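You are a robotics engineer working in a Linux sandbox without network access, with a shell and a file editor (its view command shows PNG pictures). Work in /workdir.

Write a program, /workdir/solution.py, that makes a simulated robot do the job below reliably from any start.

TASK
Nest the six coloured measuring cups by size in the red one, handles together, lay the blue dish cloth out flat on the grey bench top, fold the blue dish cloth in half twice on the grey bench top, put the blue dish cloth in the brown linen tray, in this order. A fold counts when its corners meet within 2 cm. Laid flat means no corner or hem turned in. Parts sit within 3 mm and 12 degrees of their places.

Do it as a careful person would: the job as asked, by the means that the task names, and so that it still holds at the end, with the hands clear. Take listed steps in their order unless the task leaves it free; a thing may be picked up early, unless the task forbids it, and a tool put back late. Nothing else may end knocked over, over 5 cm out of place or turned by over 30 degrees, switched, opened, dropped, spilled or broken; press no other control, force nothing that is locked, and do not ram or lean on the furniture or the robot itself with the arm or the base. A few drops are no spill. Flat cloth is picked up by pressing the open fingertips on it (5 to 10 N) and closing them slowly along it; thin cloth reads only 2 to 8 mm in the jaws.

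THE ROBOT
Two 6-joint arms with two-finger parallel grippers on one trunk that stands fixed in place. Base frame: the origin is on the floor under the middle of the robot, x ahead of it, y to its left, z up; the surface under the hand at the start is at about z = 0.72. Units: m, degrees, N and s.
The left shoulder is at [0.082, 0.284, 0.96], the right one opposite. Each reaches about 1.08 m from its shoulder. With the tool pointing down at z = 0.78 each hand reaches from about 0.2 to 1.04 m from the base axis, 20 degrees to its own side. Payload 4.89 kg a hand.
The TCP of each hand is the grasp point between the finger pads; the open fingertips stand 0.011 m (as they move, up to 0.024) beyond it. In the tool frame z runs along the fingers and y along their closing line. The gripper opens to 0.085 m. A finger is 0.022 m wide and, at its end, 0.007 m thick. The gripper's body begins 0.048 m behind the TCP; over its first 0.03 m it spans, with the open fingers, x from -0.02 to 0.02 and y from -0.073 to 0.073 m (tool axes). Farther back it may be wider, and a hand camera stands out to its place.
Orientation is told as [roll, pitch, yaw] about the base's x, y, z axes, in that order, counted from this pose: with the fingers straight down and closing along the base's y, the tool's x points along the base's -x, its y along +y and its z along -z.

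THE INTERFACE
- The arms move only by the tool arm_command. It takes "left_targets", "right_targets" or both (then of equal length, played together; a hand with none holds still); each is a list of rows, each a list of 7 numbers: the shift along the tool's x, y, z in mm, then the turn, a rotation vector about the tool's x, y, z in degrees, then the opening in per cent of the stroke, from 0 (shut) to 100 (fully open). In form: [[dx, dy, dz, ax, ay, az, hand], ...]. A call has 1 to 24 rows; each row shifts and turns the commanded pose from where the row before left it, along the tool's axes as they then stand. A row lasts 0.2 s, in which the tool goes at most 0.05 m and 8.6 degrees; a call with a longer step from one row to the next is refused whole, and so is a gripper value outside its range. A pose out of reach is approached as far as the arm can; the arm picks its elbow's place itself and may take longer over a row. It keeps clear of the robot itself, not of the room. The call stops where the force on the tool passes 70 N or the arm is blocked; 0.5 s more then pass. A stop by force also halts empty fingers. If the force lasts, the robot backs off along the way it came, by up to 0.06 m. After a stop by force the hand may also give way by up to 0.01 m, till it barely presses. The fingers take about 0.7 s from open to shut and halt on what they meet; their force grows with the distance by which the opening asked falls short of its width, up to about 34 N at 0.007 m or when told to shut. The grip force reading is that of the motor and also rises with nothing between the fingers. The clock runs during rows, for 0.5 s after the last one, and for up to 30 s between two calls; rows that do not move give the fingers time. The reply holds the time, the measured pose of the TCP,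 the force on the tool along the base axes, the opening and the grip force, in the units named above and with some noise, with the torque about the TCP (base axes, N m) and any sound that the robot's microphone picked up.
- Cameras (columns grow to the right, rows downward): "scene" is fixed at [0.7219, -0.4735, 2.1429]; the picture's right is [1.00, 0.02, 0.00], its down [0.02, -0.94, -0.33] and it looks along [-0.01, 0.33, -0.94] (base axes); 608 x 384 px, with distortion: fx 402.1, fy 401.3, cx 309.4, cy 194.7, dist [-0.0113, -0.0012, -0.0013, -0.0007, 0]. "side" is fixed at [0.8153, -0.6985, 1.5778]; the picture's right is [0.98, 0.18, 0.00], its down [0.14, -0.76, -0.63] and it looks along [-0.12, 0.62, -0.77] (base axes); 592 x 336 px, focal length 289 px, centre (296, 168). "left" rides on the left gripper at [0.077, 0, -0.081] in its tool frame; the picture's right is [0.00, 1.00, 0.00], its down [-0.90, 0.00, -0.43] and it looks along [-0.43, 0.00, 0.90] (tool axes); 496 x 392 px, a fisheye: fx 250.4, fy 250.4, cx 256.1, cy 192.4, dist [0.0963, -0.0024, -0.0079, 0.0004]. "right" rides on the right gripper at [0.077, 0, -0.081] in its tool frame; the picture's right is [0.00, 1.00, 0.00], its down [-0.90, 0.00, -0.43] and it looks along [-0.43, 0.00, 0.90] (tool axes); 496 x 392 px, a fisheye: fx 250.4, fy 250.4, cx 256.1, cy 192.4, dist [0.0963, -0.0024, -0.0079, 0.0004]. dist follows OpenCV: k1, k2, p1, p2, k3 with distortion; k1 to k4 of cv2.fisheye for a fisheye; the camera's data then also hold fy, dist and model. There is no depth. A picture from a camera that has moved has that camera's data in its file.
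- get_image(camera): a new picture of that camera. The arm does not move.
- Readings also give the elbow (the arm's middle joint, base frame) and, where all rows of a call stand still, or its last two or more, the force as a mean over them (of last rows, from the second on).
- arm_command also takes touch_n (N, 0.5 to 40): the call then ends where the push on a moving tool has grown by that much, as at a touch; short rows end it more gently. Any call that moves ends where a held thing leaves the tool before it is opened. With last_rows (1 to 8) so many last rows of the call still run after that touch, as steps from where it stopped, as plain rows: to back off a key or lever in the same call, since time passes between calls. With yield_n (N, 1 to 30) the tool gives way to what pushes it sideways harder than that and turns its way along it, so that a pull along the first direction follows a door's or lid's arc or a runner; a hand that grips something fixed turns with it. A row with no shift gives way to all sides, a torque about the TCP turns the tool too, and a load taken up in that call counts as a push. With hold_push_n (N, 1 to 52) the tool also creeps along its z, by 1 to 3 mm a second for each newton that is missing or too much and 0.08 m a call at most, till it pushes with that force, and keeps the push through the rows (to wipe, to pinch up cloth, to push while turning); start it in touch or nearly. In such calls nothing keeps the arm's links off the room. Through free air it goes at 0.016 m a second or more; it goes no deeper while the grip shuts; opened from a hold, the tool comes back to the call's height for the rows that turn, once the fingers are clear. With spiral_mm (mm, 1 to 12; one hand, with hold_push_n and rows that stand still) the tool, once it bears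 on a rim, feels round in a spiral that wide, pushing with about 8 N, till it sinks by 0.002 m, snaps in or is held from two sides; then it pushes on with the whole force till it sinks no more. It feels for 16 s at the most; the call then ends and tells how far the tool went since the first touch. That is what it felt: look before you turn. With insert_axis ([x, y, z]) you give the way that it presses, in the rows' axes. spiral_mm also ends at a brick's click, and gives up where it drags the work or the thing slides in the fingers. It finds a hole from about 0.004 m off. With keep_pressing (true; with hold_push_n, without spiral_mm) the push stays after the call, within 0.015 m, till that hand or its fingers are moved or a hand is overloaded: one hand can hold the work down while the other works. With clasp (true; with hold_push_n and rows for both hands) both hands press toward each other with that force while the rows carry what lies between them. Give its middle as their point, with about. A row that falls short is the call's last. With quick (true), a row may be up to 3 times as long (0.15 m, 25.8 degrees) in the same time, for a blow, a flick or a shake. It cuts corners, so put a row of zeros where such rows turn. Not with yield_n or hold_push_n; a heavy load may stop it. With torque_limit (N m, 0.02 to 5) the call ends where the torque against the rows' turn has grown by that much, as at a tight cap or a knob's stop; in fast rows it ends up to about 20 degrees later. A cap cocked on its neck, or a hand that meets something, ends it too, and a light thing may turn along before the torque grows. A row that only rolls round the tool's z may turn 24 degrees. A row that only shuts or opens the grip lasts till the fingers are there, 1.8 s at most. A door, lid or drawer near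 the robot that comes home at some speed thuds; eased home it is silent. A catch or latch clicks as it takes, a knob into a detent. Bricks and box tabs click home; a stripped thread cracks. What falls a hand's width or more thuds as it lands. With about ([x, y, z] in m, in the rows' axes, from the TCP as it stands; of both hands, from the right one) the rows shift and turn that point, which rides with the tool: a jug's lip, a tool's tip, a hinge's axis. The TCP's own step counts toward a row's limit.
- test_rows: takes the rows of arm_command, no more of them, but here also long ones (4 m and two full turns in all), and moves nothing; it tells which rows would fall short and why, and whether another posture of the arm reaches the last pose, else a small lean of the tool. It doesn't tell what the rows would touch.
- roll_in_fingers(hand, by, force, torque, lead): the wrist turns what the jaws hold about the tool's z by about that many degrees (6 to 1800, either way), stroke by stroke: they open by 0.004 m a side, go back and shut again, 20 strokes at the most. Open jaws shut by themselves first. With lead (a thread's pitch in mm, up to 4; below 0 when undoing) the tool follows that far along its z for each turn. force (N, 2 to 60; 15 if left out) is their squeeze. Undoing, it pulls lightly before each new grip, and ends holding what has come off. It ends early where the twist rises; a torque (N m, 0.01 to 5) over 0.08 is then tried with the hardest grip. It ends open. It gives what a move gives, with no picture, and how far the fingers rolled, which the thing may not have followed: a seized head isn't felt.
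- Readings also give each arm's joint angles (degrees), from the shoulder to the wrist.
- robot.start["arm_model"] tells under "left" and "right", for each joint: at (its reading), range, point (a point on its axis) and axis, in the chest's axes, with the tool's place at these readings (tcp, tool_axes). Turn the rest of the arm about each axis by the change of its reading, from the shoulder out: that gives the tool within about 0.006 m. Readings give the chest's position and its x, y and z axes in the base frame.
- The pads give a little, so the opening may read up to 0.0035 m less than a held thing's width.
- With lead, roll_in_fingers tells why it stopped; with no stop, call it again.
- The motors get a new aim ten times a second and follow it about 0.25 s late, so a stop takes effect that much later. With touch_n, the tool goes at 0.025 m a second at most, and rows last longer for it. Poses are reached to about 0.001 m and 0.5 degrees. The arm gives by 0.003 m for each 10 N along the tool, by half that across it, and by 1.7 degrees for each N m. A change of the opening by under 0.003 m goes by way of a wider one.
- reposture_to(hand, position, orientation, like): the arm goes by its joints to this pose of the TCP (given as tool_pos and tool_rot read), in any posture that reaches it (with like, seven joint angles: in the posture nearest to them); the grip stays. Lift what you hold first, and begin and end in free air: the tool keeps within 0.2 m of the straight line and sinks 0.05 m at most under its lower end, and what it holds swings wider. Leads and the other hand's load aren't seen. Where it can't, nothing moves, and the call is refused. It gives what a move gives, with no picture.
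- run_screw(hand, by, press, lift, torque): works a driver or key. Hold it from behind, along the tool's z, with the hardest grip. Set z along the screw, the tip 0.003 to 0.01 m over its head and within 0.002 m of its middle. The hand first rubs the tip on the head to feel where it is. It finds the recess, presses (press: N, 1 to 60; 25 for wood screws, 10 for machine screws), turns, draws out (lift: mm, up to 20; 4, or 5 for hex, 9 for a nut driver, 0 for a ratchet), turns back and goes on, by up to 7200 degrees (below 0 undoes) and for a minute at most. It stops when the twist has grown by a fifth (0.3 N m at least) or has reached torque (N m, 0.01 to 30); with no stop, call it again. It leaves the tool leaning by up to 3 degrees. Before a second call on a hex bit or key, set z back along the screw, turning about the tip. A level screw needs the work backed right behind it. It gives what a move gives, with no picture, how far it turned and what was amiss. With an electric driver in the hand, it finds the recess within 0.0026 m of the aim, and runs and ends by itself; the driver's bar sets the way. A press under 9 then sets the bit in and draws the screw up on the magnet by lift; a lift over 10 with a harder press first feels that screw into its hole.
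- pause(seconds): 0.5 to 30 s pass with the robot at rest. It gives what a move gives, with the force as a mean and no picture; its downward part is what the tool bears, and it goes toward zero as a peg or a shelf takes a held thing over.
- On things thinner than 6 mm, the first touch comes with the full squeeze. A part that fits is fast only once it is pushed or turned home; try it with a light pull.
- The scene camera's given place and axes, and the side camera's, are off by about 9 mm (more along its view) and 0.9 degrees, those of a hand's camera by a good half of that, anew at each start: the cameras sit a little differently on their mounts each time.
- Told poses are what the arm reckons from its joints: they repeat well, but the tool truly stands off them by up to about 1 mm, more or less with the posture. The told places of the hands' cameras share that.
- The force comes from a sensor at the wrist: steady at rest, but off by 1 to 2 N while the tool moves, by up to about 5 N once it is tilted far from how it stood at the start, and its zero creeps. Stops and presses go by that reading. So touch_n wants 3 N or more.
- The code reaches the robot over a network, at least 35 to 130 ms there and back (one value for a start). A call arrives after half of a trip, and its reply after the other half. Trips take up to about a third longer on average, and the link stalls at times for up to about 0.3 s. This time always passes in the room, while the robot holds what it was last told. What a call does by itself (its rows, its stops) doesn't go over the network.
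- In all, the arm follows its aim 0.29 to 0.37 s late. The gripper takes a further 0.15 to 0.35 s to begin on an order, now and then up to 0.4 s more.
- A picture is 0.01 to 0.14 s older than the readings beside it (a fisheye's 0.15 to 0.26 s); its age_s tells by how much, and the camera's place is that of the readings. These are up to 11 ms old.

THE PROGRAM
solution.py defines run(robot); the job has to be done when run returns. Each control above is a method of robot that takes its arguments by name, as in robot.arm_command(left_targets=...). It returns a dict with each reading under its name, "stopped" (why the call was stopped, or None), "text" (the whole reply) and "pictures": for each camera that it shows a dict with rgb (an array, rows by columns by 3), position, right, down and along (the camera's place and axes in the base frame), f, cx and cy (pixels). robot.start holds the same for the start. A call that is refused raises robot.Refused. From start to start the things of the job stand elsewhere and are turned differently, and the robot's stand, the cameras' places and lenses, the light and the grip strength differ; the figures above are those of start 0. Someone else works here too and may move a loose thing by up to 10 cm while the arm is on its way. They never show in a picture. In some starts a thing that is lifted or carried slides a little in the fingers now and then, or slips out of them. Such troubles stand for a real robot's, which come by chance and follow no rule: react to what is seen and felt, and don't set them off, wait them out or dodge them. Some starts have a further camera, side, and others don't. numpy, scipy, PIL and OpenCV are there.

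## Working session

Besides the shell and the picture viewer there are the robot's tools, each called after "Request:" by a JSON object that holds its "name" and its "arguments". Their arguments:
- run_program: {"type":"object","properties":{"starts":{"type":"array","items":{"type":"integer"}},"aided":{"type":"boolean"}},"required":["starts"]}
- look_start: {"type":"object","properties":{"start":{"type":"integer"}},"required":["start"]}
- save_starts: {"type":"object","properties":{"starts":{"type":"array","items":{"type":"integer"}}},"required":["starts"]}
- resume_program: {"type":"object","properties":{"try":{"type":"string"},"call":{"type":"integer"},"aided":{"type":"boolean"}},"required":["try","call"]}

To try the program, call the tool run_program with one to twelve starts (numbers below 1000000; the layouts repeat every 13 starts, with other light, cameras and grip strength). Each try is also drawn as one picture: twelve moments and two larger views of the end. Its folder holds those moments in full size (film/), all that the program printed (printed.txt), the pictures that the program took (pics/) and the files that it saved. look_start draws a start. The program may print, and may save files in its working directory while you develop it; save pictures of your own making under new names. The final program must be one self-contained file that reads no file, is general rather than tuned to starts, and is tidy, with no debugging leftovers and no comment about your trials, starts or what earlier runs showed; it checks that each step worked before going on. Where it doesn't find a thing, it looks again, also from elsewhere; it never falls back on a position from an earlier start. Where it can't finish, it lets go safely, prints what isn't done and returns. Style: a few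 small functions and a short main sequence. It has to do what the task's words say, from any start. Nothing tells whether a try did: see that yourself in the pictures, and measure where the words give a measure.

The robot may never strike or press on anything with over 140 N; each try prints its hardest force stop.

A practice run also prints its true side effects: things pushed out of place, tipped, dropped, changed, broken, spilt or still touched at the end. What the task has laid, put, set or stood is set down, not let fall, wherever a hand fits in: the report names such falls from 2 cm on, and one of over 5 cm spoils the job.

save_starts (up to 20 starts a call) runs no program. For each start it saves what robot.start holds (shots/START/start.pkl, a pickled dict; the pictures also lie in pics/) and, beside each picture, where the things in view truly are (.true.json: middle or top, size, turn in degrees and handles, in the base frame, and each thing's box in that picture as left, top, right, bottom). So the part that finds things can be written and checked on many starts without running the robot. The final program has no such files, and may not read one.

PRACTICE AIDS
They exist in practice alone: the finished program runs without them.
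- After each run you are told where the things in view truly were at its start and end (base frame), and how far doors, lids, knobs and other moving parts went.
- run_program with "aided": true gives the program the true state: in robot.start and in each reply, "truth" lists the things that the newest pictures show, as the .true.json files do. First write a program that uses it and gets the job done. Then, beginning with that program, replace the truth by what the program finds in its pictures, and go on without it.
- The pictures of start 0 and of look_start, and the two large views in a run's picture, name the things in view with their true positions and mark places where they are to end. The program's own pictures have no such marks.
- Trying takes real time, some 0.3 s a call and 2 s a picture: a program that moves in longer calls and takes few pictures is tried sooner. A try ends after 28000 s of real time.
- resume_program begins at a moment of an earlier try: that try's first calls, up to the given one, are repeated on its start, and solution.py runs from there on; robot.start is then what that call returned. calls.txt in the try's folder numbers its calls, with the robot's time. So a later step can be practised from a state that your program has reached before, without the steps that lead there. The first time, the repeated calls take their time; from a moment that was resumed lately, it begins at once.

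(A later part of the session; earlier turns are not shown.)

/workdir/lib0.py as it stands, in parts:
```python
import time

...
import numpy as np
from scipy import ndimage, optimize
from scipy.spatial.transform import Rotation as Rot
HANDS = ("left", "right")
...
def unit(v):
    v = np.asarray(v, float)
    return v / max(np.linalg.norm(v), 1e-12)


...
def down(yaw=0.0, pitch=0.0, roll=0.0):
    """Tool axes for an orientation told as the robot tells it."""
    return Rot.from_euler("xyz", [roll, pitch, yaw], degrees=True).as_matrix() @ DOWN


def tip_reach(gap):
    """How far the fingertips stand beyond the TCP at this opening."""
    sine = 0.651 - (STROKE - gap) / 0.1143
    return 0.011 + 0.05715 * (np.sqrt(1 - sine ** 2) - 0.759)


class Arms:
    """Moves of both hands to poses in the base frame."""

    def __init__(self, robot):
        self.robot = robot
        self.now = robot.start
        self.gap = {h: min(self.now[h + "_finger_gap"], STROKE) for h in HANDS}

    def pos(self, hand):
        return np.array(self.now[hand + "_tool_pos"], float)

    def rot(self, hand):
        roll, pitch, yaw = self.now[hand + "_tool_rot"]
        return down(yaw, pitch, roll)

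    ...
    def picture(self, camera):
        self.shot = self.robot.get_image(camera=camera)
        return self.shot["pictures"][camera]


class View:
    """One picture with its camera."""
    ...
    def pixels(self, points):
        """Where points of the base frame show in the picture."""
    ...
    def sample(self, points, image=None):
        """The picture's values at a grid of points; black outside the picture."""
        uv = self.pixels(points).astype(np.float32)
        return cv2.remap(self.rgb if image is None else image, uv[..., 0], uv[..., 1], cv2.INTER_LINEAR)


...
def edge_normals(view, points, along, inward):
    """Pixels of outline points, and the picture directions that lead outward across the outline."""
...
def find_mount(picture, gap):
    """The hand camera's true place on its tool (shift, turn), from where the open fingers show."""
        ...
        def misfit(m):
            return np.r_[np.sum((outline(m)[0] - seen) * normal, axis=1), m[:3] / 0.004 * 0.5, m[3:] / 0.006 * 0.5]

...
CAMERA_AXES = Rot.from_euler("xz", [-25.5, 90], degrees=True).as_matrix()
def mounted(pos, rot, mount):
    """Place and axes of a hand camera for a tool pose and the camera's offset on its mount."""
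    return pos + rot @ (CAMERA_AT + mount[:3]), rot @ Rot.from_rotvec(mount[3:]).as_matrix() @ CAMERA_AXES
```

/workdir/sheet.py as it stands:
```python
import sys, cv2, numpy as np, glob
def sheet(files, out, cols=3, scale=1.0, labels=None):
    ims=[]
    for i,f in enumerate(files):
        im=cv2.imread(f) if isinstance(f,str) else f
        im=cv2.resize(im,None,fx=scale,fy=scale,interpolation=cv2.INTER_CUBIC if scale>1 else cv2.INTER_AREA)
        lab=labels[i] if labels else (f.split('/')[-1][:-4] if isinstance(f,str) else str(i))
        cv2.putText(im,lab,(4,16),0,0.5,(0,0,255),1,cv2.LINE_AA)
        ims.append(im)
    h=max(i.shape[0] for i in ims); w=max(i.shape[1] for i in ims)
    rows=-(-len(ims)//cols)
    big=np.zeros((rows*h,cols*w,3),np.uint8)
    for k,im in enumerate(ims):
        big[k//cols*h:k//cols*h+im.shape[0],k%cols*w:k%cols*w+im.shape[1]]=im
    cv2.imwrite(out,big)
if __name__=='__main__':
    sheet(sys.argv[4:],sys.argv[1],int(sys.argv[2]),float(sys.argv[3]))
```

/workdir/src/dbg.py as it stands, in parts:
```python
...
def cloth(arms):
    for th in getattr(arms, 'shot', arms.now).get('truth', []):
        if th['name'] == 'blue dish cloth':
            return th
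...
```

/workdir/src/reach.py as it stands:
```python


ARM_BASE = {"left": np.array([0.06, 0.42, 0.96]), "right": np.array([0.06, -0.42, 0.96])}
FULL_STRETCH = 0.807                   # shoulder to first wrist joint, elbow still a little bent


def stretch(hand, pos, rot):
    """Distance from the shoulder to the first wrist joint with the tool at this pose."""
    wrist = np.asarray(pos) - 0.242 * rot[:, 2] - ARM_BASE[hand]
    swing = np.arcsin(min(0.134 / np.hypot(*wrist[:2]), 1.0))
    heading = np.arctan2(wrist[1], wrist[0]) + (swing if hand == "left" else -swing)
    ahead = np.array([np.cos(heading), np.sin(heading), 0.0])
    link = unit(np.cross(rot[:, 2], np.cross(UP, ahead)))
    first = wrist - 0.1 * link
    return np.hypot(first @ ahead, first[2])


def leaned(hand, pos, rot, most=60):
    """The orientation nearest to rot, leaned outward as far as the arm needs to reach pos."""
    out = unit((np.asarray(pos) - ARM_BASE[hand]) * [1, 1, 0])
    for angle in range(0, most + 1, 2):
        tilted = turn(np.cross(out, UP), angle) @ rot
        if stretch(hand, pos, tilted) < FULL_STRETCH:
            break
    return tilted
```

View /workdir/view/a.png

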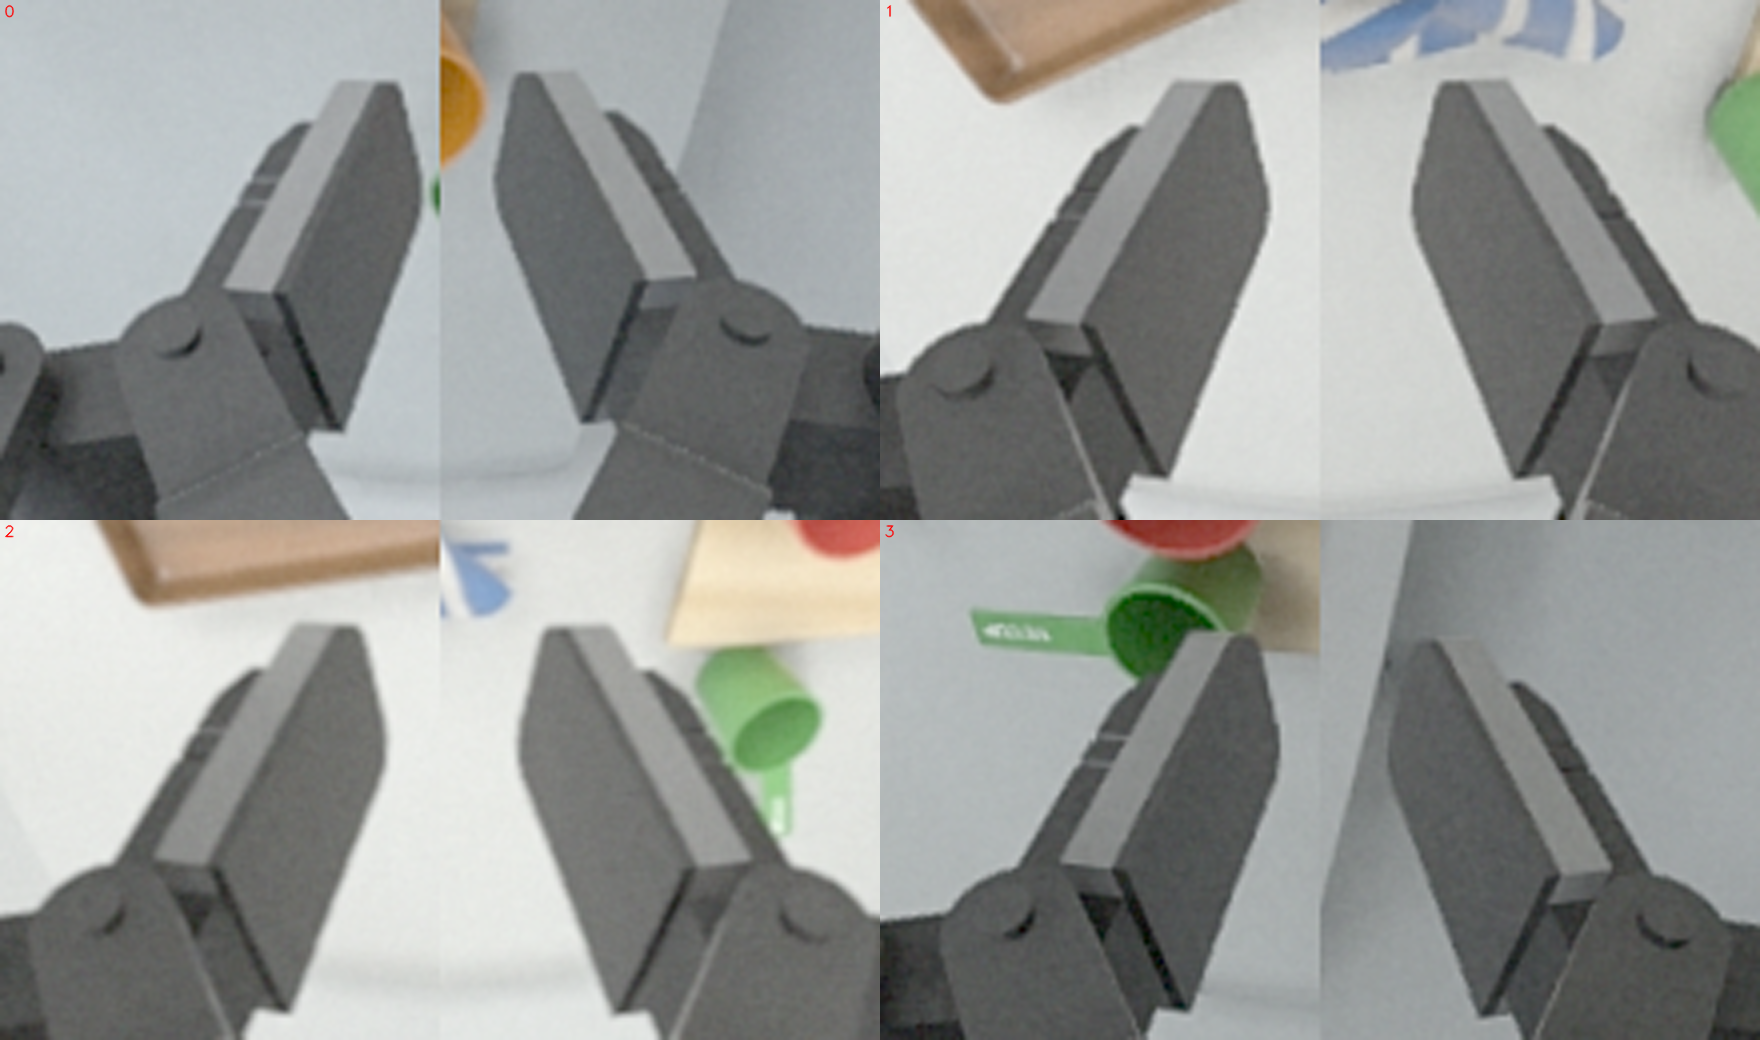

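```bash
cd /workdir && cat > /tmp/fing2.py <<'EOF'
import sys; sys.path.insert(0,'/workdir')
import lib0
from lib0 import *
import pickle
pics=[]
for n in range(20):
    s=pickle.load(open(f'shots/{n}/start.pkl','rb'))
    for h in HANDS:
        p=s['pictures'][h]; v=View(p)
        r=s[h+'_tool_rot']; R=down(r[2],r[1],r[0]); P=np.array(s[h+'_tool_pos'])
        pics.append((n,h,p,s[h+'_finger_gap'],R.T@(v.pos-P),np.degrees(Rot.from_matrix(R.T@v.axes@CAMERA_AXES.T).as_rotvec())))
print(np.mean([p[4] for p in pics],0),np.std([p[4] for p in pics],0),np.mean([p[5] for p in pics],0),np.std([p[5] for p in pics],0),np.mean([p[3] for p in pics]),np.std([p[3] for p in pics]))
G=np.zeros(5)
def outline_for(G):
    def pad_outline(gap):
        g, tip = 0.0852 / 2, tip_reach(0.0852)
        edges = [((0.011, g + 0.002, tip+G[0]), (0.011, g + 0.006, tip+G[0]), (0, 0, -1), 4),
                 ((0.006, g+G[1], tip), (-0.006, g+G[1], tip), (0, 1, 0), 6),
                 ((-0.011+G[2], g, tip - 0.006), (-0.011+G[3], g, tip - 0.031), (1, 0, 0), 10),
                 ((0.011, g + 0.0075+G[4], tip - 0.0015), (0.011, g + 0.0075+G[4], tip - 0.0055), (0, -1, 0), 4)]
        points, along, inward = [], [], []
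        for side in (np.array([1, 1, 1]), np.array([1, -1, 1])):
            for a, b, inside, count in edges:
                points.append(np.linspace(a, b, count) * side)
                along.append(np.tile(unit(np.subtract(b, a)) * side, (count, 1)))
                inward.append(np.tile(inside * side, (count, 1)))
        return np.vstack(points), np.vstack(along), np.vstack(inward)
    return pad_outline
lib0.pad_outline=outline_for(G)
obs=[]
for n,h,p,gap,_,_ in pics:
    m,e,res=find_mount(p,gap)
    v=View(p); v.pos,v.axes=mounted(np.zeros(3),np.eye(3),m)
    uv,nrm=edge_normals(v,*lib0.pad_outline(gap))
    obs.append((v,uv-nrm*res[:,None],nrm,m,e))
    print(n,h,np.round(m[:3]*1000,1),np.round(np.degrees(m[3:]),2),round(e,2))
def res(x):
    G=x[:5]; pts=outline_for(G)(0)[0]; out=[]
    for i,(v,seen,nrm,_,_) in enumerate(obs):
        m=x[5+6*i:11+6*i]; v.pos,v.axes=mounted(np.zeros(3),np.eye(3),m)
        out+= [np.sum((v.pixels(pts)-seen)*nrm,1), m[:3]/0.003*0.4, m[3:]/0.005*0.4]
    return np.concatenate(out)
x0=np.r_[G,np.concatenate([o[3] for o in obs])]
f=optimize.least_squares(res,x0,loss='soft_l1',f_scale=0.4,x_scale=1e-3)
print('G',f.x[:5]*1000); M=f.x[5:].reshape(-1,6)
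print(M[:,:3].mean(0)*1000,M[:,:3].std(0)*1000,np.degrees(M[:,3:].mean(0)),np.degrees(M[:,3:].std(0)))
R=f.fun.reshape(len(obs),-1)[:,:48]
print(np.round(np.median(R,0),2)); print(np.round(np.median(np.abs(R),1),2))
EOF
python /tmp/fing2.py
```

```text
[ 0.07693738  0.0001027  -0.08108307] [0.00074116 0.0005223  0.00034071] [ 0.00190713  0.0046799  -0.00691462] [0.06261541 0.05662434 0.06368523] 0.085205 8.64580823289554e-05
0 left [-10.9   4.2   2.9] [-0.37  2.99  0.21] 0.7
0 right [-2.5  3.  -2.5] [ 0.12  3.14 -0.3 ] 0.72
1 left [-3.1  1.9 -0.4] [-0.03  3.08  0.88] 0.47
1 right [-7.3 -2.1 -2.2] [-0.07  3.96  0.3 ] 0.73
2 left [ -2.7  -2.6 -11.9] [0.17 3.83 0.02] 0.71
2 right [ -1.9   2.  -11.8] [-0.1   4.26 -0.01] 0.54
3 left [-2.5 -0.1 -9.3] [-0.3   2.94  0.51] 0.71
3 right [-7.8  2.9 -6.2] [-0.46  3.75  0.11] 0.66
4 left [-6.  -0.4 -0.1] [ 0.32  3.71 -0.27] 0.7
4 right [  0.6   0.9 -11.3] [ 0.36  4.12 -0.56] 0.59
5 left [-3.8 -2.3  0.7] [-0.07  1.94 -0.08] 0.68
5 right [-2.3 -7.8  0.8] [-1.26  1.64 -1.3 ] 0.41
6 left [-3.4  0.2 -1.5] [0.08 2.52 0.61] 0.69
6 right [-9.  -0.2  2.1] [0.11 2.83 0.08] 0.67
7 left [-9.2  0.7 -1.4] [-0.09  3.59  0.28] 0.68
7 right [-5.1  3.3 -5.3] [-0.65  2.33 -0.19] 0.73
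8 left [-7.1  3.6 -5.6] [-0.1   3.42  0.05] 0.76
8 right [-5.7 -2.2  1.6] [-0.05  3.13  0.05] 0.68
9 left [0.4 2.8 2. ] [0.51 3.66 0.66] 0.43
9 right [-6.9  0.4  0.3] [-0.01  3.86 -0.05] 0.68
10 left [-4.   2.3  6.3] [ 0.04  3.02 -0.08] 0.78
10 right [ 4.2  0.8 -3.3] [ 0.44 -0.15 -0.04] 0.32
11 left [ 1.3  4.5 -0.4] [-0.23 -0.83  2.35] 0.25
11 right [-2.4 -4.2 -1.2] [-0.12  1.93 -0.77] 0.5
12 left [-11.9  -1.3   9.7] [0.02 2.72 0.08] 0.65
12 right [-4.5 -0.5 -7. ] [-0.13  3.98 -0.03] 0.67
13 left [-10.3  -1.1  -2.6] [0.33 2.07 0.22] 0.54
13 right [-0. -0. -0.] [0. 0. 0.] 1.13
14 left [-1.8 -5.1  0.2] [-0.18 -0.14  0.01] 0.27
14 right [-3.9 -0.8 -7.1] [-0.13  3.51  0.41] 0.67
15 left [-7.   3.2  5. ] [-0.07  3.85 -0.3 ] 0.71
15 right [-3.3 -2.5 -0.7] [-0.42  2.38 -0.28] 0.54
16 left [-3.6 -1.3 -5.1] [-0.16  4.06  0.03] 0.72
16 right [-6.8 -0.5  0.2] [-0.11  2.92 -0.14] 0.72
17 left [-2.7 -5.9 -5.7] [0.43 3.8  0.08] 0.59
17 right [-8.4 -3.5 -7.2] [-0.02  3.83  0.1 ] 0.65
18 left [-8.9 -0.2  0.1] [0.23 3.23 0.13] 0.46
18 right [ 4.2  6.4 -4.1] [ 0.22  2.35 -0.02] 0.47
19 left [-1.   2.4 -8.2] [-0.11  0.34  0.41] 0.34
19 right [-4.8  1.4 -2.7] [-0.35  3.59  0.07] 0.61
G [-0.42950468  0.45229277  2.83710078  2.8001085   1.1990929 ]
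[ 1.73253754 -0.01298205 -0.36552682] [3.58122638 2.80058514 4.74179372] [-0.07043864 -0.08268516  0.04394165] [0.32020519 0.82434542 0.50084602]
[ 0.04  0.32 -0.11 -0.15 -0.06 -0.04 -0.05 -0.07 -0.07  0.27  0.02  0.04
  0.02 -0.01  0.03  0.03  0.02  0.03 -0.    0.02  0.31 -0.07 -0.04 -0.01
  0.02  0.28 -0.13 -0.12 -0.03 -0.07 -0.07 -0.07 -0.05  0.38  0.03  0.06
 -0.02  0.05 -0.    0.   -0.01 -0.03  0.01 -0.01  0.41  0.02 -0.09 -0.09]
[0.21 0.13 0.09 0.1  0.14 0.19 0.08 0.15 0.13 0.17 0.15 0.24 0.12 0.07
 0.06 0.07 0.12 0.07 0.14 0.06 0.15 0.61 0.78 0.11 0.1  0.1  0.12 0.15
 0.64 0.13 0.09 0.18 0.18 0.09 0.1  0.11 0.1  0.14 0.15 0.08]
```

```bash
cd /workdir && sed -i 's/m\[:3\] \/ 0.004 \* 0.5, m\[3:\] \/ 0.006 \* 0.5\]/m[:3] \/ 0.003 * 0.5, m[3:] \/ 0.005 * 0.5]/' lib0.py && python - <<'EOF'
import re
s=open('/tmp/fing2.py').read()
s=s.replace("G=np.zeros(5)","G=np.array([-0.43,0.45,2.8,2.8,1.2])/1000")
s=s.replace("    return np.concatenate(out)","    M=x[5:].reshape(-1,6); out.append(np.tile(M.mean(0)/np.r_[[0.003]*3,[0.005]*3]*0.4,100))\n    return np.concatenate(out)")
s=s.replace("R=f.fun.reshape","R=f.fun[:-600].reshape")
open('/tmp/fing2.py','w').write(s)
EOF
python /tmp/fing2.py
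```

```text
[ 0.07693738  0.0001027  -0.08108307] [0.00074116 0.0005223  0.00034071] [ 0.00190713  0.0046799  -0.00691462] [0.06261541 0.05662434 0.06368523] 0.085205 8.64580823289554e-05
0 left [-5.   3.5  4.9] [-0.71 -0.    0.01] 0.16
0 right [ 3.5  3.1 -0.4] [ 0.15  0.21 -0.27] 0.18
1 left [2.7 0.  2. ] [-0.36  0.32  0.05] 0.13
1 right [-0.6 -2.   0.6] [-0.04  0.47  0.34] 0.16
2 left [ 4.1 -2.5 -9.7] [0.3  0.69 0.02] 0.2
2 right [ 5.5  2.  -8.8] [-0.12  0.65  0.01] 0.23
3 left [ 3.7 -0.2 -7.5] [-0.39  0.09  0.52] 0.14
3 right [-0.7  2.7 -3.4] [-0.61  0.13  0.05] 0.17
4 left [ 0.4 -0.7  2.5] [ 0.34  0.37 -0.47] 0.19
4 right [ 8.   0.8 -8. ] [ 0.31  0.47 -0.54] 0.21
5 left [ 0.9 -2.   1.2] [ 0.27  0.01 -0.1 ] 0.16
5 right [ 2.4 -4.6  1.6] [-0.47  0.01 -0.04] 0.12
6 left [ 2.1 -0.  -0.6] [-0.26  0.09  0.64] 0.16
6 right [-3.3 -0.3  4. ] [ 0.05 -0.08  0.08] 0.06
7 left [-2.6  0.8  1.1] [-0.13  0.18  0.33] 0.1
7 right [ 0.3  3.5 -4.1] [-0.66 -0.08 -0.08] 0.1
8 left [-0.5  3.3 -3.5] [-0.29  0.2   0.01] 0.19
8 right [ 0.3 -2.1  3.9] [0.01 0.06 0.01] 0.09
9 left [6.1 1.3 4.7] [ 0.23  0.91 -0.02] 0.19
9 right [-0.3  0.3  3.1] [-0.02  0.34 -0.11] 0.13
10 left [1.7 2.2 8.7] [-0.    0.09 -0.15] 0.15
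10 right [ 6.9  1.5 -4.2] [ 0.51 -0.1   0.26] 0.34
11 left [ 3.2 -0.3  1. ] [ 0.1   0.27 -0.42] 0.21
11 right [ 2.5 -3.7 -0.1] [ 0.05 -0.08 -0.57] 0.13
12 left [-6.5 -1.3 11.8] [ 0.03 -0.19  0.02] 0.12
12 right [ 2.4 -0.6 -4.3] [-0.09  0.54 -0.15] 0.13
13 left [-5.  -1.6 -1.3] [ 0.23 -0.22 -0.02] 0.11
13 right [ 1.5  0.8 -2.1] [-0.13  0.3   0.4 ] 0.17
14 left [ 1.  -4.1 -0.3] [0.09 0.15 0.46] 0.24
14 right [ 2.7 -0.3 -4.8] [-0.11  0.36  0.64] 0.16
15 left [-0.7  3.   7.9] [-0.11  0.36 -0.35] 0.12
15 right [ 1.9 -1.5  0.5] [-0.1   0.15  0.1 ] 0.18
16 left [ 2.9 -1.3 -2.7] [-0.09  0.88 -0.04] 0.24
16 right [-0.9 -0.4  2.2] [-0.01  0.02 -0.12] 0.11
17 left [ 4.  -6.1 -2.9] [ 0.48  0.36 -0.08] 0.15
17 right [-1.4 -3.5 -4.6] [0.05 0.34 0.08] 0.16
18 left [-2.8 -0.5  2.6] [ 0.21  0.09 -0.07] 0.1
18 right [ 9.6  6.  -2.4] [ 0.03  0.08 -0.16] 0.17
19 left [ 2.1  1.8 -8.9] [-0.26 -0.05  0.2 ] 0.13
19 right [ 1.6  1.4 -0.2] [-0.4   0.33  0.09] 0.16
G [-2.17109254  0.14524753  1.38226387  1.32291718 -0.08297672]
[ 0.05752578 -0.0145974   0.30375823] [3.41497472 2.52706736 4.6806268 ] [-0.03310553  0.00998682  0.02072051] [0.2859831  0.22146854 0.28208087]
[-0.09  0.13  0.04 -0.19 -0.05 -0.05 -0.04 -0.05 -0.05  0.22 -0.   -0.
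  0.    0.   -0.   -0.01  0.02  0.01  0.05  0.02  0.07 -0.01 -0.01  0.04
 -0.05  0.13 -0.01 -0.18  0.03 -0.02 -0.03 -0.03 -0.03  0.39  0.06  0.02
  0.04 -0.03  0.01 -0.02  0.02 -0.02 -0.03 -0.01  0.22  0.04  0.04  0.07]
[0.14 0.11 0.1  0.14 0.14 0.16 0.07 0.12 0.11 0.12 0.11 0.14 0.14 0.08
 0.08 0.08 0.17 0.08 0.1  0.09 0.13 0.36 0.21 0.16 0.09 0.09 0.12 0.1
 0.17 0.11 0.07 0.11 0.16 0.07 0.07 0.11 0.09 0.12 0.14 0.08]
```

```bash
cd /workdir && cat > src/calib.py <<'EOF'


CAMERA_AT = np.array([0.077, 0.0, -0.081])
CAMERA_AXES = Rot.from_euler("xz", [-25.5, 90], degrees=True).as_matrix()
PAD_EDGES = [((11, 44.6, 8.9), (11, 48.6, 8.9), (0, 0, -1), 4),       # ends (mm, tool frame), inward, points
             ((6, 42.75, 11.1), (-6, 42.75, 11.1), (0, 1, 0), 6),
             ((-9.6, 42.6, 4), (-9.7, 42.6, -20), (1, 0, 0), 10),
             ((11, 50, 7.5), (11, 50, 5.5), (0, -1, 0), 3)]


def mounted(pos, rot, mount):
    """Place and axes of a hand camera for a tool pose and the camera's offset on its mount."""
    return pos + rot @ (CAMERA_AT + mount[:3]), rot @ Rot.from_rotvec(mount[3:]).as_matrix() @ CAMERA_AXES


def value_at(image, uv):
    return ndimage.map_coordinates(image, [uv[..., 1], uv[..., 0]], order=1, mode="nearest")


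def pad_outline():
    """Points on the outline of the open finger pads, with the directions along it and into the pad."""
    points, along, inward = [], [], []
    for side in (np.array([1, 1, 1]), np.array([1, -1, 1])):
        for a, b, inside, count in PAD_EDGES:
            points.append(np.linspace(a, b, count) * side / 1000)
            along.append(np.tile(unit(np.subtract(b, a)) * side, (count, 1)))
            inward.append(np.tile(inside * side, (count, 1)))
    return np.vstack(points), np.vstack(along), np.vstack(inward)


def edge_normals(view, points, along, inward):
    """Pixels of outline points, and the picture directions that lead outward across the outline."""
    uv = view.pixels(points)
    tangent = view.pixels(points + 1e-4 * along) - uv
    normal = tangent[:, ::-1] * [1, -1] / np.maximum(np.linalg.norm(tangent, axis=1, keepdims=True), 1e-12)
    inside = view.pixels(points + 1e-4 * inward) - uv
    return uv, -normal * np.sign(np.sum(normal * inside, axis=1, keepdims=True))


def find_mount(picture):
    """A hand camera's offset on its mount (shift, turn) from where the open fingers show, and the misfit."""
    view = View(picture)
    light = cv2.GaussianBlur(view.rgb.max(axis=2).astype(np.float32), (0, 0), 0.8)
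    pads = pad_outline()

    def outline(mount):
        view.pos, view.axes = mounted(np.zeros(3), np.eye(3), mount)
        return edge_normals(view, *pads)

    def contrast(mount):
        uv, normal = outline(mount)
        ratio = (value_at(light, uv + 2.5 * normal) + 5) / (value_at(light, uv - 2.5 * normal) + 5)
        return np.log(ratio).clip(-1, 0.7).sum()

    span = np.arange(-0.012, 0.0121, 0.0015)
    mount = max((np.array([x, y, 1.4 * z, 0, 0, 0]) for x in span for y in span for z in span[::2]), key=contrast)
    steps = np.arange(-4, 4.1, 0.25)
    for _ in range(4):
        uv, normal = outline(mount)
        slope = np.gradient(value_at(light, uv[:, None] + steps[:, None] * normal[:, None]), axis=1)
        slope = np.maximum(slope - 0.5 * slope.max(axis=1, keepdims=True), 1e-9)
        seen = uv + normal * (slope @ steps / slope.sum(axis=1))[:, None]
        fit = optimize.least_squares(
            lambda m: np.r_[np.sum((outline(m)[0] - seen) * normal, axis=1), m[:3] * 80, m[3:] * 100],
            mount, loss="soft_l1", f_scale=0.4, x_scale=1e-3)
        mount = fit.x
    return mount, np.mean(np.abs(fit.fun[:-6]))
EOF
cat src/base.py src/cam.py src/reach.py src/calib.py > lib0.py
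cat > /tmp/t1.py <<'EOF'
import sys; sys.path.insert(0,'/workdir')
from lib0 import *
import pickle,glob
for d in sorted(glob.glob('runs/005_start*')):
    L=pickle.load(open(d+'/log.pkl','rb'))
    ms=[find_mount(r['pictures'][cam]) for tag,cam,r in L if cam=='left' and r['left_finger_gap']>0.085][1:4]
    print(d,[ (np.round(m[:3]*1000,1).tolist(),np.round(np.degrees(m[3:]),2).tolist(),round(e,2)) for m,e in ms])
L=pickle.load(open('runs/005_start7/log.pkl','rb'))
tag,cam,r=L[6]; p=r['pictures'][cam]; m,_=find_mount(p); v=View(p)
ro=r['left_tool_rot']; v.pos,v.axes=mounted(np.array(r['left_tool_pos']),down(ro[2],ro[1],ro[0]),m)
oc=np.array([t for t in r['truth'] if t['name']=='blue dish cloth'][0]['own_corners']); print(oc)
g=np.stack(np.meshgrid(np.arange(0.40,0.90,0.001),np.arange(-0.27,0.2,0.001),indexing='ij'),-1)
im=v.sample(np.dstack([g,np.full(g.shape[:2],0.721)]))[:,:,::-1].copy()
im=cv2.resize(im,None,fx=2,fy=2)
for c in oc: cv2.circle(im,(int((c[1]+0.27)*2000),int((c[0]-0.4)*2000)),4,(0,0,255),1)
cv2.imwrite('view/a.png',im)
EOF
time python /tmp/t1.py
```

```text
runs/005_start0 [([-6.5, 3.9, 5.9], [-0.43, -0.11, 0.07], np.float64(0.1)), ([-6.3, 3.8, 6.2], [-0.45, -0.31, 0.03], np.float64(0.67)), ([-6.5, 3.9, 5.9], [-0.4, -0.08, 0.08], np.float64(0.09))]
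runs/005_start1 [([1.5, 0.1, 3.1], [-0.34, 0.01, 0.05], np.float64(0.12)), ([1.5, -0.0, 3.1], [-0.36, 0.02, -0.0], np.float64(0.14)), ([1.5, 0.4, 3.2], [-0.32, -0.0, 0.19], np.float64(0.19))]
runs/005_start11 [([1.9, -0.9, 1.9], [-0.04, 0.03, -0.64], np.float64(0.13)), ([1.9, -0.7, 1.9], [-0.0, -0.01, -0.56], np.float64(0.36)), ([1.9, -0.6, 1.8], [0.0, 0.03, -0.54], np.float64(0.14))]
runs/005_start12 [([-8.0, -1.6, 12.5], [-0.03, -0.28, -0.08], np.float64(0.17)), ([-8.1, -1.7, 12.3], [-0.07, -0.15, -0.14], np.float64(0.16)), ([-7.8, -1.7, 12.7], [-0.08, -0.46, -0.14], np.float64(0.49))]
runs/005_start2 [([3.3, -2.5, -7.8], [0.12, 0.14, 0.11], np.float64(0.58)), ([2.9, -3.5, -8.3], [-0.0, 0.46, -0.36], np.float64(0.44)), ([3.3, -2.7, -7.9], [0.1, 0.08, 0.03], np.float64(0.52))]
runs/005_start3 [([2.5, -0.6, -6.4], [-0.5, -0.14, 0.37], np.float64(0.8)), ([2.2, -2.0, -6.7], [-0.75, 0.22, -0.22], np.float64(0.53)), ([2.4, -1.4, -6.8], [-0.59, -0.05, 0.01], np.float64(0.88))]
runs/005_start6 [([0.0, -0.0, 0.0], [0.0, 0.0, 0.0], np.float64(1.4)), ([0.0, -0.0, 0.0], [0.0, 0.0, 0.0], np.float64(1.37)), ([0.0, -0.0, 0.0], [0.0, 0.0, 0.0], np.float64(1.34))]
runs/005_start7 [([-4.0, 0.2, 2.1], [-0.23, 0.06, 0.08], np.float64(0.14)), ([-4.0, 0.4, 2.0], [-0.23, 0.06, 0.2], np.float64(0.16)), ([-3.7, 1.1, 1.7], [-0.08, -0.09, 0.46], np.float64(0.53))]
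runs/005_start8 [([-2.0, 3.7, -2.7], [-0.19, 0.12, 0.16], np.float64(0.14)), ([-2.0, 3.6, -2.7], [-0.21, 0.16, 0.12], np.float64(0.15)), ([-1.8, 3.3, -2.3], [-0.28, -0.1, 0.0], np.float64(0.58))]
runs/005_start9 [([5.3, 1.1, 6.3], [0.22, 0.23, -0.13], np.float64(0.11)), ([5.4, 1.1, 6.4], [0.2, 0.17, -0.13], np.float64(0.13)), ([5.1, 1.0, 6.0], [0.18, 0.4, -0.13], np.float64(0.47))]
[[ 0.393  0.127  0.721]
 [ 0.691  0.08   0.722]
 [ 0.699 -0.225  0.721]
 [ 0.372 -0.18   0.726]]
real	0m20.491s
user	0m20.212s
sys	0m0.199s
```

View /workdir/view/a.png

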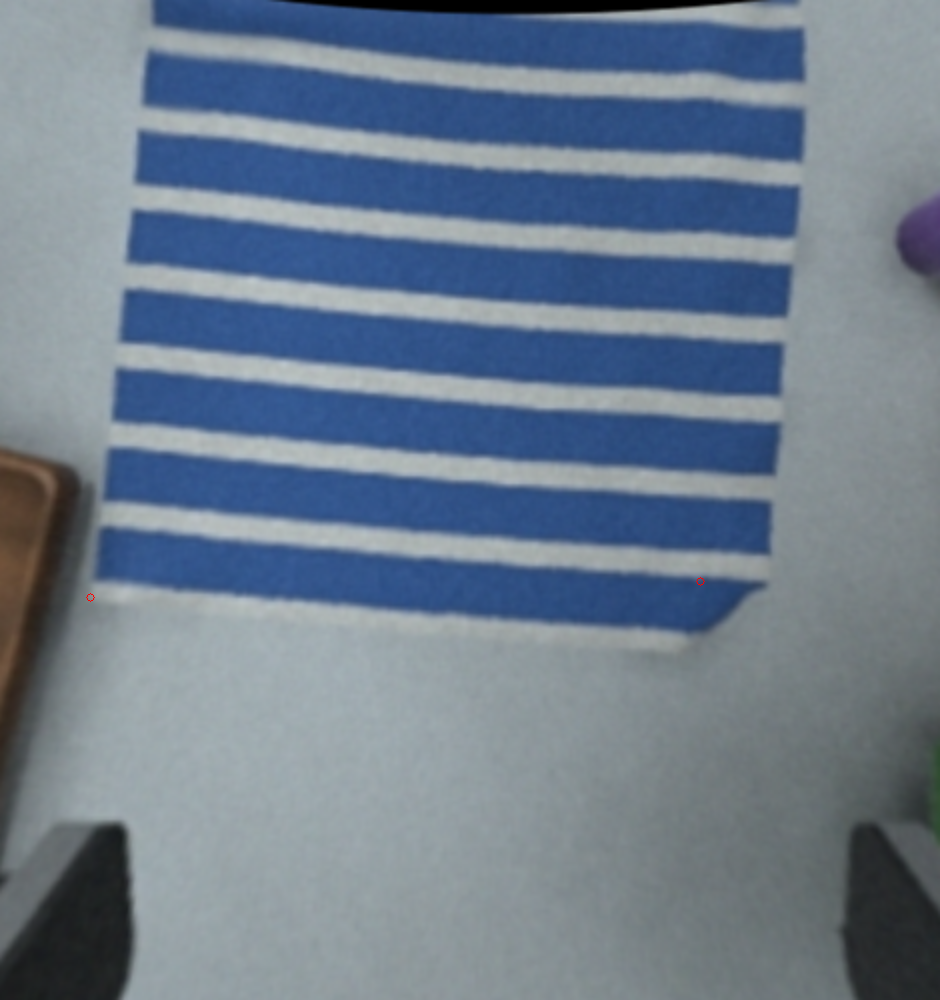

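```bash
cd /workdir && python - <<'EOF'
s=open('src/calib.py').read()
a=s.index("        fit = optimize.least_squares(")
s=s[:a]+'''        mount, left = solve(lambda m: np.sum((outline(m)[0] - seen) * normal, axis=1), mount, 0.4,
                            prior=(np.zeros(6), np.repeat([80.0, 100.0], 3)))
    return mount, np.mean(np.abs(left))
'''
open('src/calib.py','w').write(s)
s=open('src/base.py').read()
s=s.replace('''class Arms:''','''def solve(misfit, x, soft, prior=None, rounds=4):
    """Robust least squares from x on; a prior is (expected values, weights). Also gives the misfit left."""
    expected, weights = prior or (x, np.full(len(x), 1e-3))
    for _ in range(rounds):
        left = misfit(x)
        slopes = np.stack([(misfit(x + d) - left) / 1e-5 for d in np.eye(len(x)) * 1e-5], axis=1)
        trust = 1 / (1 + (left / soft) ** 2)
        normal = slopes.T @ (slopes * trust[:, None]) + np.diag(weights ** 2)
        x = x - np.linalg.solve(normal, slopes.T @ (trust * left) + weights ** 2 * (x - expected))
    return x, misfit(x)


class Arms:''').replace("from scipy import ndimage, optimize","from scipy import ndimage")
open('src/base.py','w').write(s)
EOF
cat src/base.py src/cam.py src/reach.py src/calib.py > lib0.py
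cat >> /tmp/t1.py <<'EOF'
b=np.log((im[:,:,0]+3.)/(im[:,:,2]+3.))
col=b[:,400:440].mean(1); t=(col>0.6).astype(int); e=np.nonzero(np.diff(t))[0]/2; print(e,np.diff(e))
for row in (330,): 
    t=(cv2.blur(b,(3,3))[row]>0.6).astype(int); print(np.nonzero(np.diff(t))[0]/2)
print(col[::6].round(2))
EOF
time python /tmp/t1.py
```

```text
runs/005_start0 [([-6.5, 4.1, 5.9], [-0.35, -0.1, 0.13], np.float64(0.1)), ([-6.5, 4.2, 5.9], [-0.33, -0.06, 0.18], np.float64(0.65)), ([-6.5, 4.1, 5.9], [-0.33, -0.07, 0.14], np.float64(0.1))]
runs/005_start1 [([1.5, 0.3, 3.0], [-0.28, 0.01, 0.12], np.float64(0.12)), ([1.5, 0.2, 3.1], [-0.29, 0.02, 0.07], np.float64(0.15)), ([1.5, 0.3, 3.1], [-0.29, -0.01, 0.15], np.float64(0.18))]
runs/005_start11 [([1.9, -0.3, 1.9], [0.1, 0.02, -0.43], np.float64(0.15)), ([1.9, -0.2, 1.9], [0.11, -0.01, -0.37], np.float64(0.37)), ([1.9, -0.2, 1.8], [0.11, 0.03, -0.37], np.float64(0.16))]
runs/005_start12 [([-8.1, -1.5, 12.3], [-0.02, -0.18, -0.05], np.float64(0.17)), ([-8.1, -1.6, 12.2], [-0.05, -0.12, -0.1], np.float64(0.16)), ([-8.1, -1.4, 12.3], [-0.01, -0.14, 0.03], np.float64(0.49))]
runs/005_start2 [([3.4, -2.8, -7.8], [0.09, 0.06, -0.03], np.float64(0.57)), ([3.3, -3.0, -7.8], [0.09, 0.11, -0.13], np.float64(0.37)), ([3.4, -2.9, -7.9], [0.07, 0.08, -0.05], np.float64(0.52))]
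runs/005_start3 [([2.2, -0.5, -6.7], [-0.34, -0.09, 0.25], np.float64(0.88)), ([2.4, -0.7, -6.6], [-0.47, 0.02, 0.29], np.float64(0.5)), ([2.4, -0.9, -7.6], [-0.13, -0.03, -0.03], np.float64(0.89))]
runs/005_start6 [([0.6, -0.8, -0.1], [-0.45, 0.1, 0.34], np.float64(0.24)), ([0.6, -0.8, 0.1], [-0.44, 0.05, 0.34], np.float64(0.15)), ([0.6, -0.7, -0.0], [-0.45, 0.1, 0.38], np.float64(0.18))]
runs/005_start7 [([-4.0, 0.3, 2.1], [-0.21, 0.05, 0.12], np.float64(0.13)), ([-4.0, 0.5, 2.0], [-0.22, 0.05, 0.23], np.float64(0.15)), ([-3.7, 0.5, 1.6], [-0.21, 0.02, 0.23], np.float64(0.51))]
runs/005_start8 [([-1.9, 3.7, -2.6], [-0.18, 0.09, 0.17], np.float64(0.14)), ([-1.9, 3.7, -2.6], [-0.19, 0.12, 0.14], np.float64(0.15)), ([-1.9, 3.7, -2.5], [-0.19, -0.0, 0.16], np.float64(0.56))]
runs/005_start9 [([5.4, 1.0, 6.4], [0.2, 0.16, -0.15], np.float64(0.11)), ([5.4, 1.0, 6.4], [0.19, 0.14, -0.13], np.float64(0.13)), ([5.4, 1.1, 6.4], [0.19, 0.14, -0.1], np.float64(0.47))]
[[ 0.393  0.127  0.721]
 [ 0.691  0.08   0.722]
 [ 0.699 -0.225  0.721]
 [ 0.372 -0.18   0.726]]
[  4.   26.5  42.   66.5  81.  105.  120.  144.5 159.5 184.  199.  223.5
 239.  263.5 279.  303.5] [22.5 15.5 24.5 14.5 24.  15.  24.5 15.  24.5 15.  24.5 15.5 24.5 15.5
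 24.5]
[ 61.5 272. ]
[0.   0.   0.92 0.94 0.97 0.99 0.99 1.   0.94 0.53 0.14 0.04 0.05 0.15
 0.6  0.95 0.98 0.98 0.98 0.99 0.98 0.97 0.7  0.19 0.05 0.04 0.13 0.51
 0.93 0.99 0.99 1.01 0.99 0.99 0.97 0.63 0.16 0.05 0.05 0.14 0.52 0.94
 0.98 0.98 1.01 0.99 1.   0.98 0.73 0.18 0.05 0.04 0.1  0.44 0.92 0.99
 0.99 0.99 1.   0.99 0.97 0.8  0.27 0.05 0.03 0.07 0.33 0.87 0.99 0.98
 0.98 0.99 1.   0.99 0.89 0.38 0.08 0.04 0.05 0.22 0.8  0.99 0.98 0.97
 0.97 0.99 0.99 0.96 0.51 0.12 0.04 0.04 0.16 0.6  0.97 0.99 0.99 0.97
 0.99 1.   1.01 0.77 0.26 0.07 0.04 0.06 0.08 0.09 0.09 0.09 0.09 0.09
 0.09 0.09 0.1  0.1  0.1  0.1  0.1  0.1  0.1  0.1  0.1  0.1  0.1  0.1
 0.1  0.1  0.1  0.1  0.1  0.09 0.09 0.1  0.09 0.1  0.1  0.09 0.1  0.1
 0.1  0.1  0.1  0.09 0.09 0.09 0.1  0.09 0.09 0.08 0.08 0.08 0.09 0.09
 0.09 0.09 0.09 0.09 0.09 0.09 0.08 0.09 0.09 0.09 0.09 0.09 0.08]
real	0m20.429s
user	0m20.238s
sys	0m0.095s
```

```bash
cd /workdir && cat > src/cloth_see.py <<'EOF'


SIDE = 0.33                            # the cloth's side
CELL = 0.002                           # grain of the top views
Corner = namedtuple("Corner", "pos hems kind fit")     # hems: along the stripes, then across them


def stripes(across):
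    """How blue the cloth is at this distance from the hem that has a blue stripe."""
    return np.clip((0.0128 - np.abs((across + 0.0042 + 0.0198) % 0.0396 - 0.0198)) / 0.004 + 0.5, 0, 1)


def blueness(rgb):
    """From 0 to 1 for each pixel: how much it has the blue of the cloth."""
    logs = np.log(rgb.astype(np.float32) + 6)
    logs -= np.median(logs[::4, ::4].reshape(-1, 3) - logs[::4, ::4, 1].reshape(-1, 1), axis=0)
    tint = np.minimum(logs[..., 2] - logs[..., 0], 3.0 * (logs[..., 1] - logs[..., 0]))
    return np.clip((cv2.GaussianBlur(tint, (0, 0), 0.5) - 0.15) / 0.42, 0, 1)


def disc(radius):
    size = 2 * int(round(radius / CELL)) + 1
    return cv2.getStructuringElement(cv2.MORPH_ELLIPSE, (size, size))


class TopView:
    """The cloth as seen from straight above, on a grid round a point of the bench."""

    def __init__(self, view, middle, reach=0.32):
        count = int(reach / CELL)
        self.origin = np.asarray(middle, float) - [count * CELL, count * CELL, 0]
        self.points = self.place(np.stack(np.mgrid[:2 * count + 1, :2 * count + 1], -1))
        blue = view.sample(self.points, blueness(view.rgb))
        solid = cv2.morphologyEx((blue > 0.6).astype(np.uint8), cv2.MORPH_OPEN, np.ones((2, 2), np.uint8))
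        labels, count = ndimage.label(cv2.morphologyEx(solid, cv2.MORPH_CLOSE, disc(0.014)))
        sizes = np.bincount(labels.ravel(), minlength=2)[1:]
        self.mask = ndimage.binary_fill_holes(labels == 1 + sizes.argmax())
        self.blue = blue * cv2.dilate(self.mask.astype(np.uint8), disc(0.024))
        self.area = self.mask.sum() * CELL ** 2
        self.body = self.points[self.mask]

    def place(self, cells):
        cells = np.asarray(cells, float)
        return self.origin + np.concatenate([cells * CELL, np.zeros_like(cells[..., :1])], -1)

    def at(self, points, image=None):
        cells = (np.asarray(points) - self.origin)[..., 1::-1] / CELL
        return value_at(self.blue if image is None else image, cells)


def corner_pattern(along, across, kind):
    """Expected blue and its weight round a corner, by the distances from its two hems."""
    inside = np.clip(along / 0.004 + 0.5, 0, 1) * np.clip(across / 0.004 + 0.5, 0, 1)
    weight = (np.minimum(along, across) > -0.016) & (np.maximum(along, across) < 0.075) & (along + across < 0.095)
    return inside * stripes(SIDE - across if kind else across), weight * (0.4 + (np.hypot(along, across) < 0.04))


def heading(deg):
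    return np.array([np.cos(np.radians(deg)), np.sin(np.radians(deg)), 0.0])


def refine_corner(top, pos, angle, kind, hand):
    """The corner nearest to a rough guess, with how well it fits (1 is perfect)."""
    along, across = np.meshgrid(*[np.arange(-0.015, 0.075, CELL)] * 2)
    blue, weight = corner_pattern(along, across, kind)
    along, across, blue, weight = (v[weight > 0] for v in (along, across, blue, weight))
    soft = cv2.GaussianBlur(top.blue, (0, 0), 0.6)

    def hems(x):
        return heading(np.degrees(x[2])), heading(np.degrees(x[2]) + 90 * hand)

    def misfit(x):
        first, second = hems(x)
        return top.at([x[0], x[1], 0] + along[:, None] * first + across[:, None] * second, soft) - blue

    x, left = solve(misfit, np.array([pos[0], pos[1], np.radians(angle)]), 0.5, rounds=6)
    return Corner(np.array([x[0], x[1], pos[2]]), hems(x), kind, 1 - np.average(left ** 2, weights=weight) / 0.25)


def find_corners(top, least=0.6):
    """The corners that lie open on the bench, best first."""
    rows, cols = np.nonzero(top.mask)
    if not len(rows):
        return []
    padded = np.pad(top.blue, 60)[rows.min():rows.max() + 121, cols.min():cols.max() + 121][::2, ::2]
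    offsets = np.stack(np.mgrid[-22:23, -22:23], -1) * 2 * CELL
    scores, guesses = [], []
    for angle, kind, hand in itertools.product(range(0, 360, 6), (0, 1), (1, -1)):
        blue, weight = corner_pattern(offsets @ heading(angle)[:2], offsets @ heading(angle + 90 * hand)[:2], kind)
        error = (cv2.matchTemplate(padded ** 2, weight.astype(np.float32), cv2.TM_CCORR) + np.sum(weight * blue ** 2)
                 - 2 * cv2.matchTemplate(padded, (weight * blue).astype(np.float32), cv2.TM_CCORR))
        scores.append(1 - error / weight.sum() / 0.25)
        guesses.append((angle, kind, hand))
    best, which = np.max(scores, axis=0), np.argmax(scores, axis=0)
    peaks = np.argwhere((best == ndimage.maximum_filter(best, 9)) & (best > least - 0.15))
    corners = [refine_corner(top, top.place(2 * cell + [rows.min() - 16, cols.min() - 16]), *guesses[which[tuple(cell)]])
               for cell in peaks]
    kept = []
    for corner in sorted(corners, key=lambda c: -c.fit):
        if corner.fit > least and all(np.linalg.norm(corner.pos - c.pos) > 0.05 for c in kept):
            kept.append(corner)
    return kept
EOF
sed -i 's/^import time$/import itertools\nfrom collections import namedtuple/' src/base.py
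cat src/base.py src/cam.py src/reach.py src/calib.py src/cloth_see.py > lib0.py
cat > /tmp/t2.py <<'EOF'
import sys,time; sys.path.insert(0,'/workdir')
from lib0 import *
import pickle,glob
from sheet import sheet
ims=[];labs=[]
for d in sorted(glob.glob('runs/005_start*')):
    L=pickle.load(open(d+'/log.pkl','rb'))
    m=None
    for tag,cam,r in L:
        if cam!='left' or tag not in sys.argv[1].split(','): continue
        p=r['pictures'][cam]
        if m is None: m,_=find_mount(p)
        v=View(p); ro=r['left_tool_rot']; v.pos,v.axes=mounted(np.array(r['left_tool_pos']),down(ro[2],ro[1],ro[0]),m)
        c=[t for t in r['truth'] if t['name']=='blue dish cloth'][0]; oc=np.array(c['own_corners'])
        t=time.time(); top=TopView(v,[c['centre'][0],c['centre'][1],0.721],0.24); cs=find_corners(top,0.5); t=time.time()-t
        im=v.sample(top.points)[:,:,::-1].copy()
        px=lambda q:tuple(int(round(a)) for a in ((q-top.origin)[1::-1]/CELL*1.5))
        im=cv2.resize(im,None,fx=1.5,fy=1.5)
        cv2.drawContours(im,cv2.findContours(cv2.resize(top.mask.astype(np.uint8),None,fx=1.5,fy=1.5),0,1)[0],-1,(0,255,255),1)
        for k in oc: cv2.circle(im,px(k),3,(0,0,255),-1)
        for k in cs:
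            for h,col in zip(k.hems,((0,255,0),(255,0,255))): cv2.line(im,px(k.pos),px(k.pos+0.04*h),col,1)
            cv2.putText(im,'%d:%.2f'%(k.kind,k.fit),px(k.pos),0,0.45,(0,0,0),1)
        ims.append(im); labs.append(d.split('start')[1]+' '+tag+' %.1f'%t)
sheet(ims[:20],'view/a.png',5,1,labs)
EOF
time python /tmp/t2.py heap,lay1,lay2
```

```text
real	0m7.279s
user	0m6.826s
sys	0m0.189s
```

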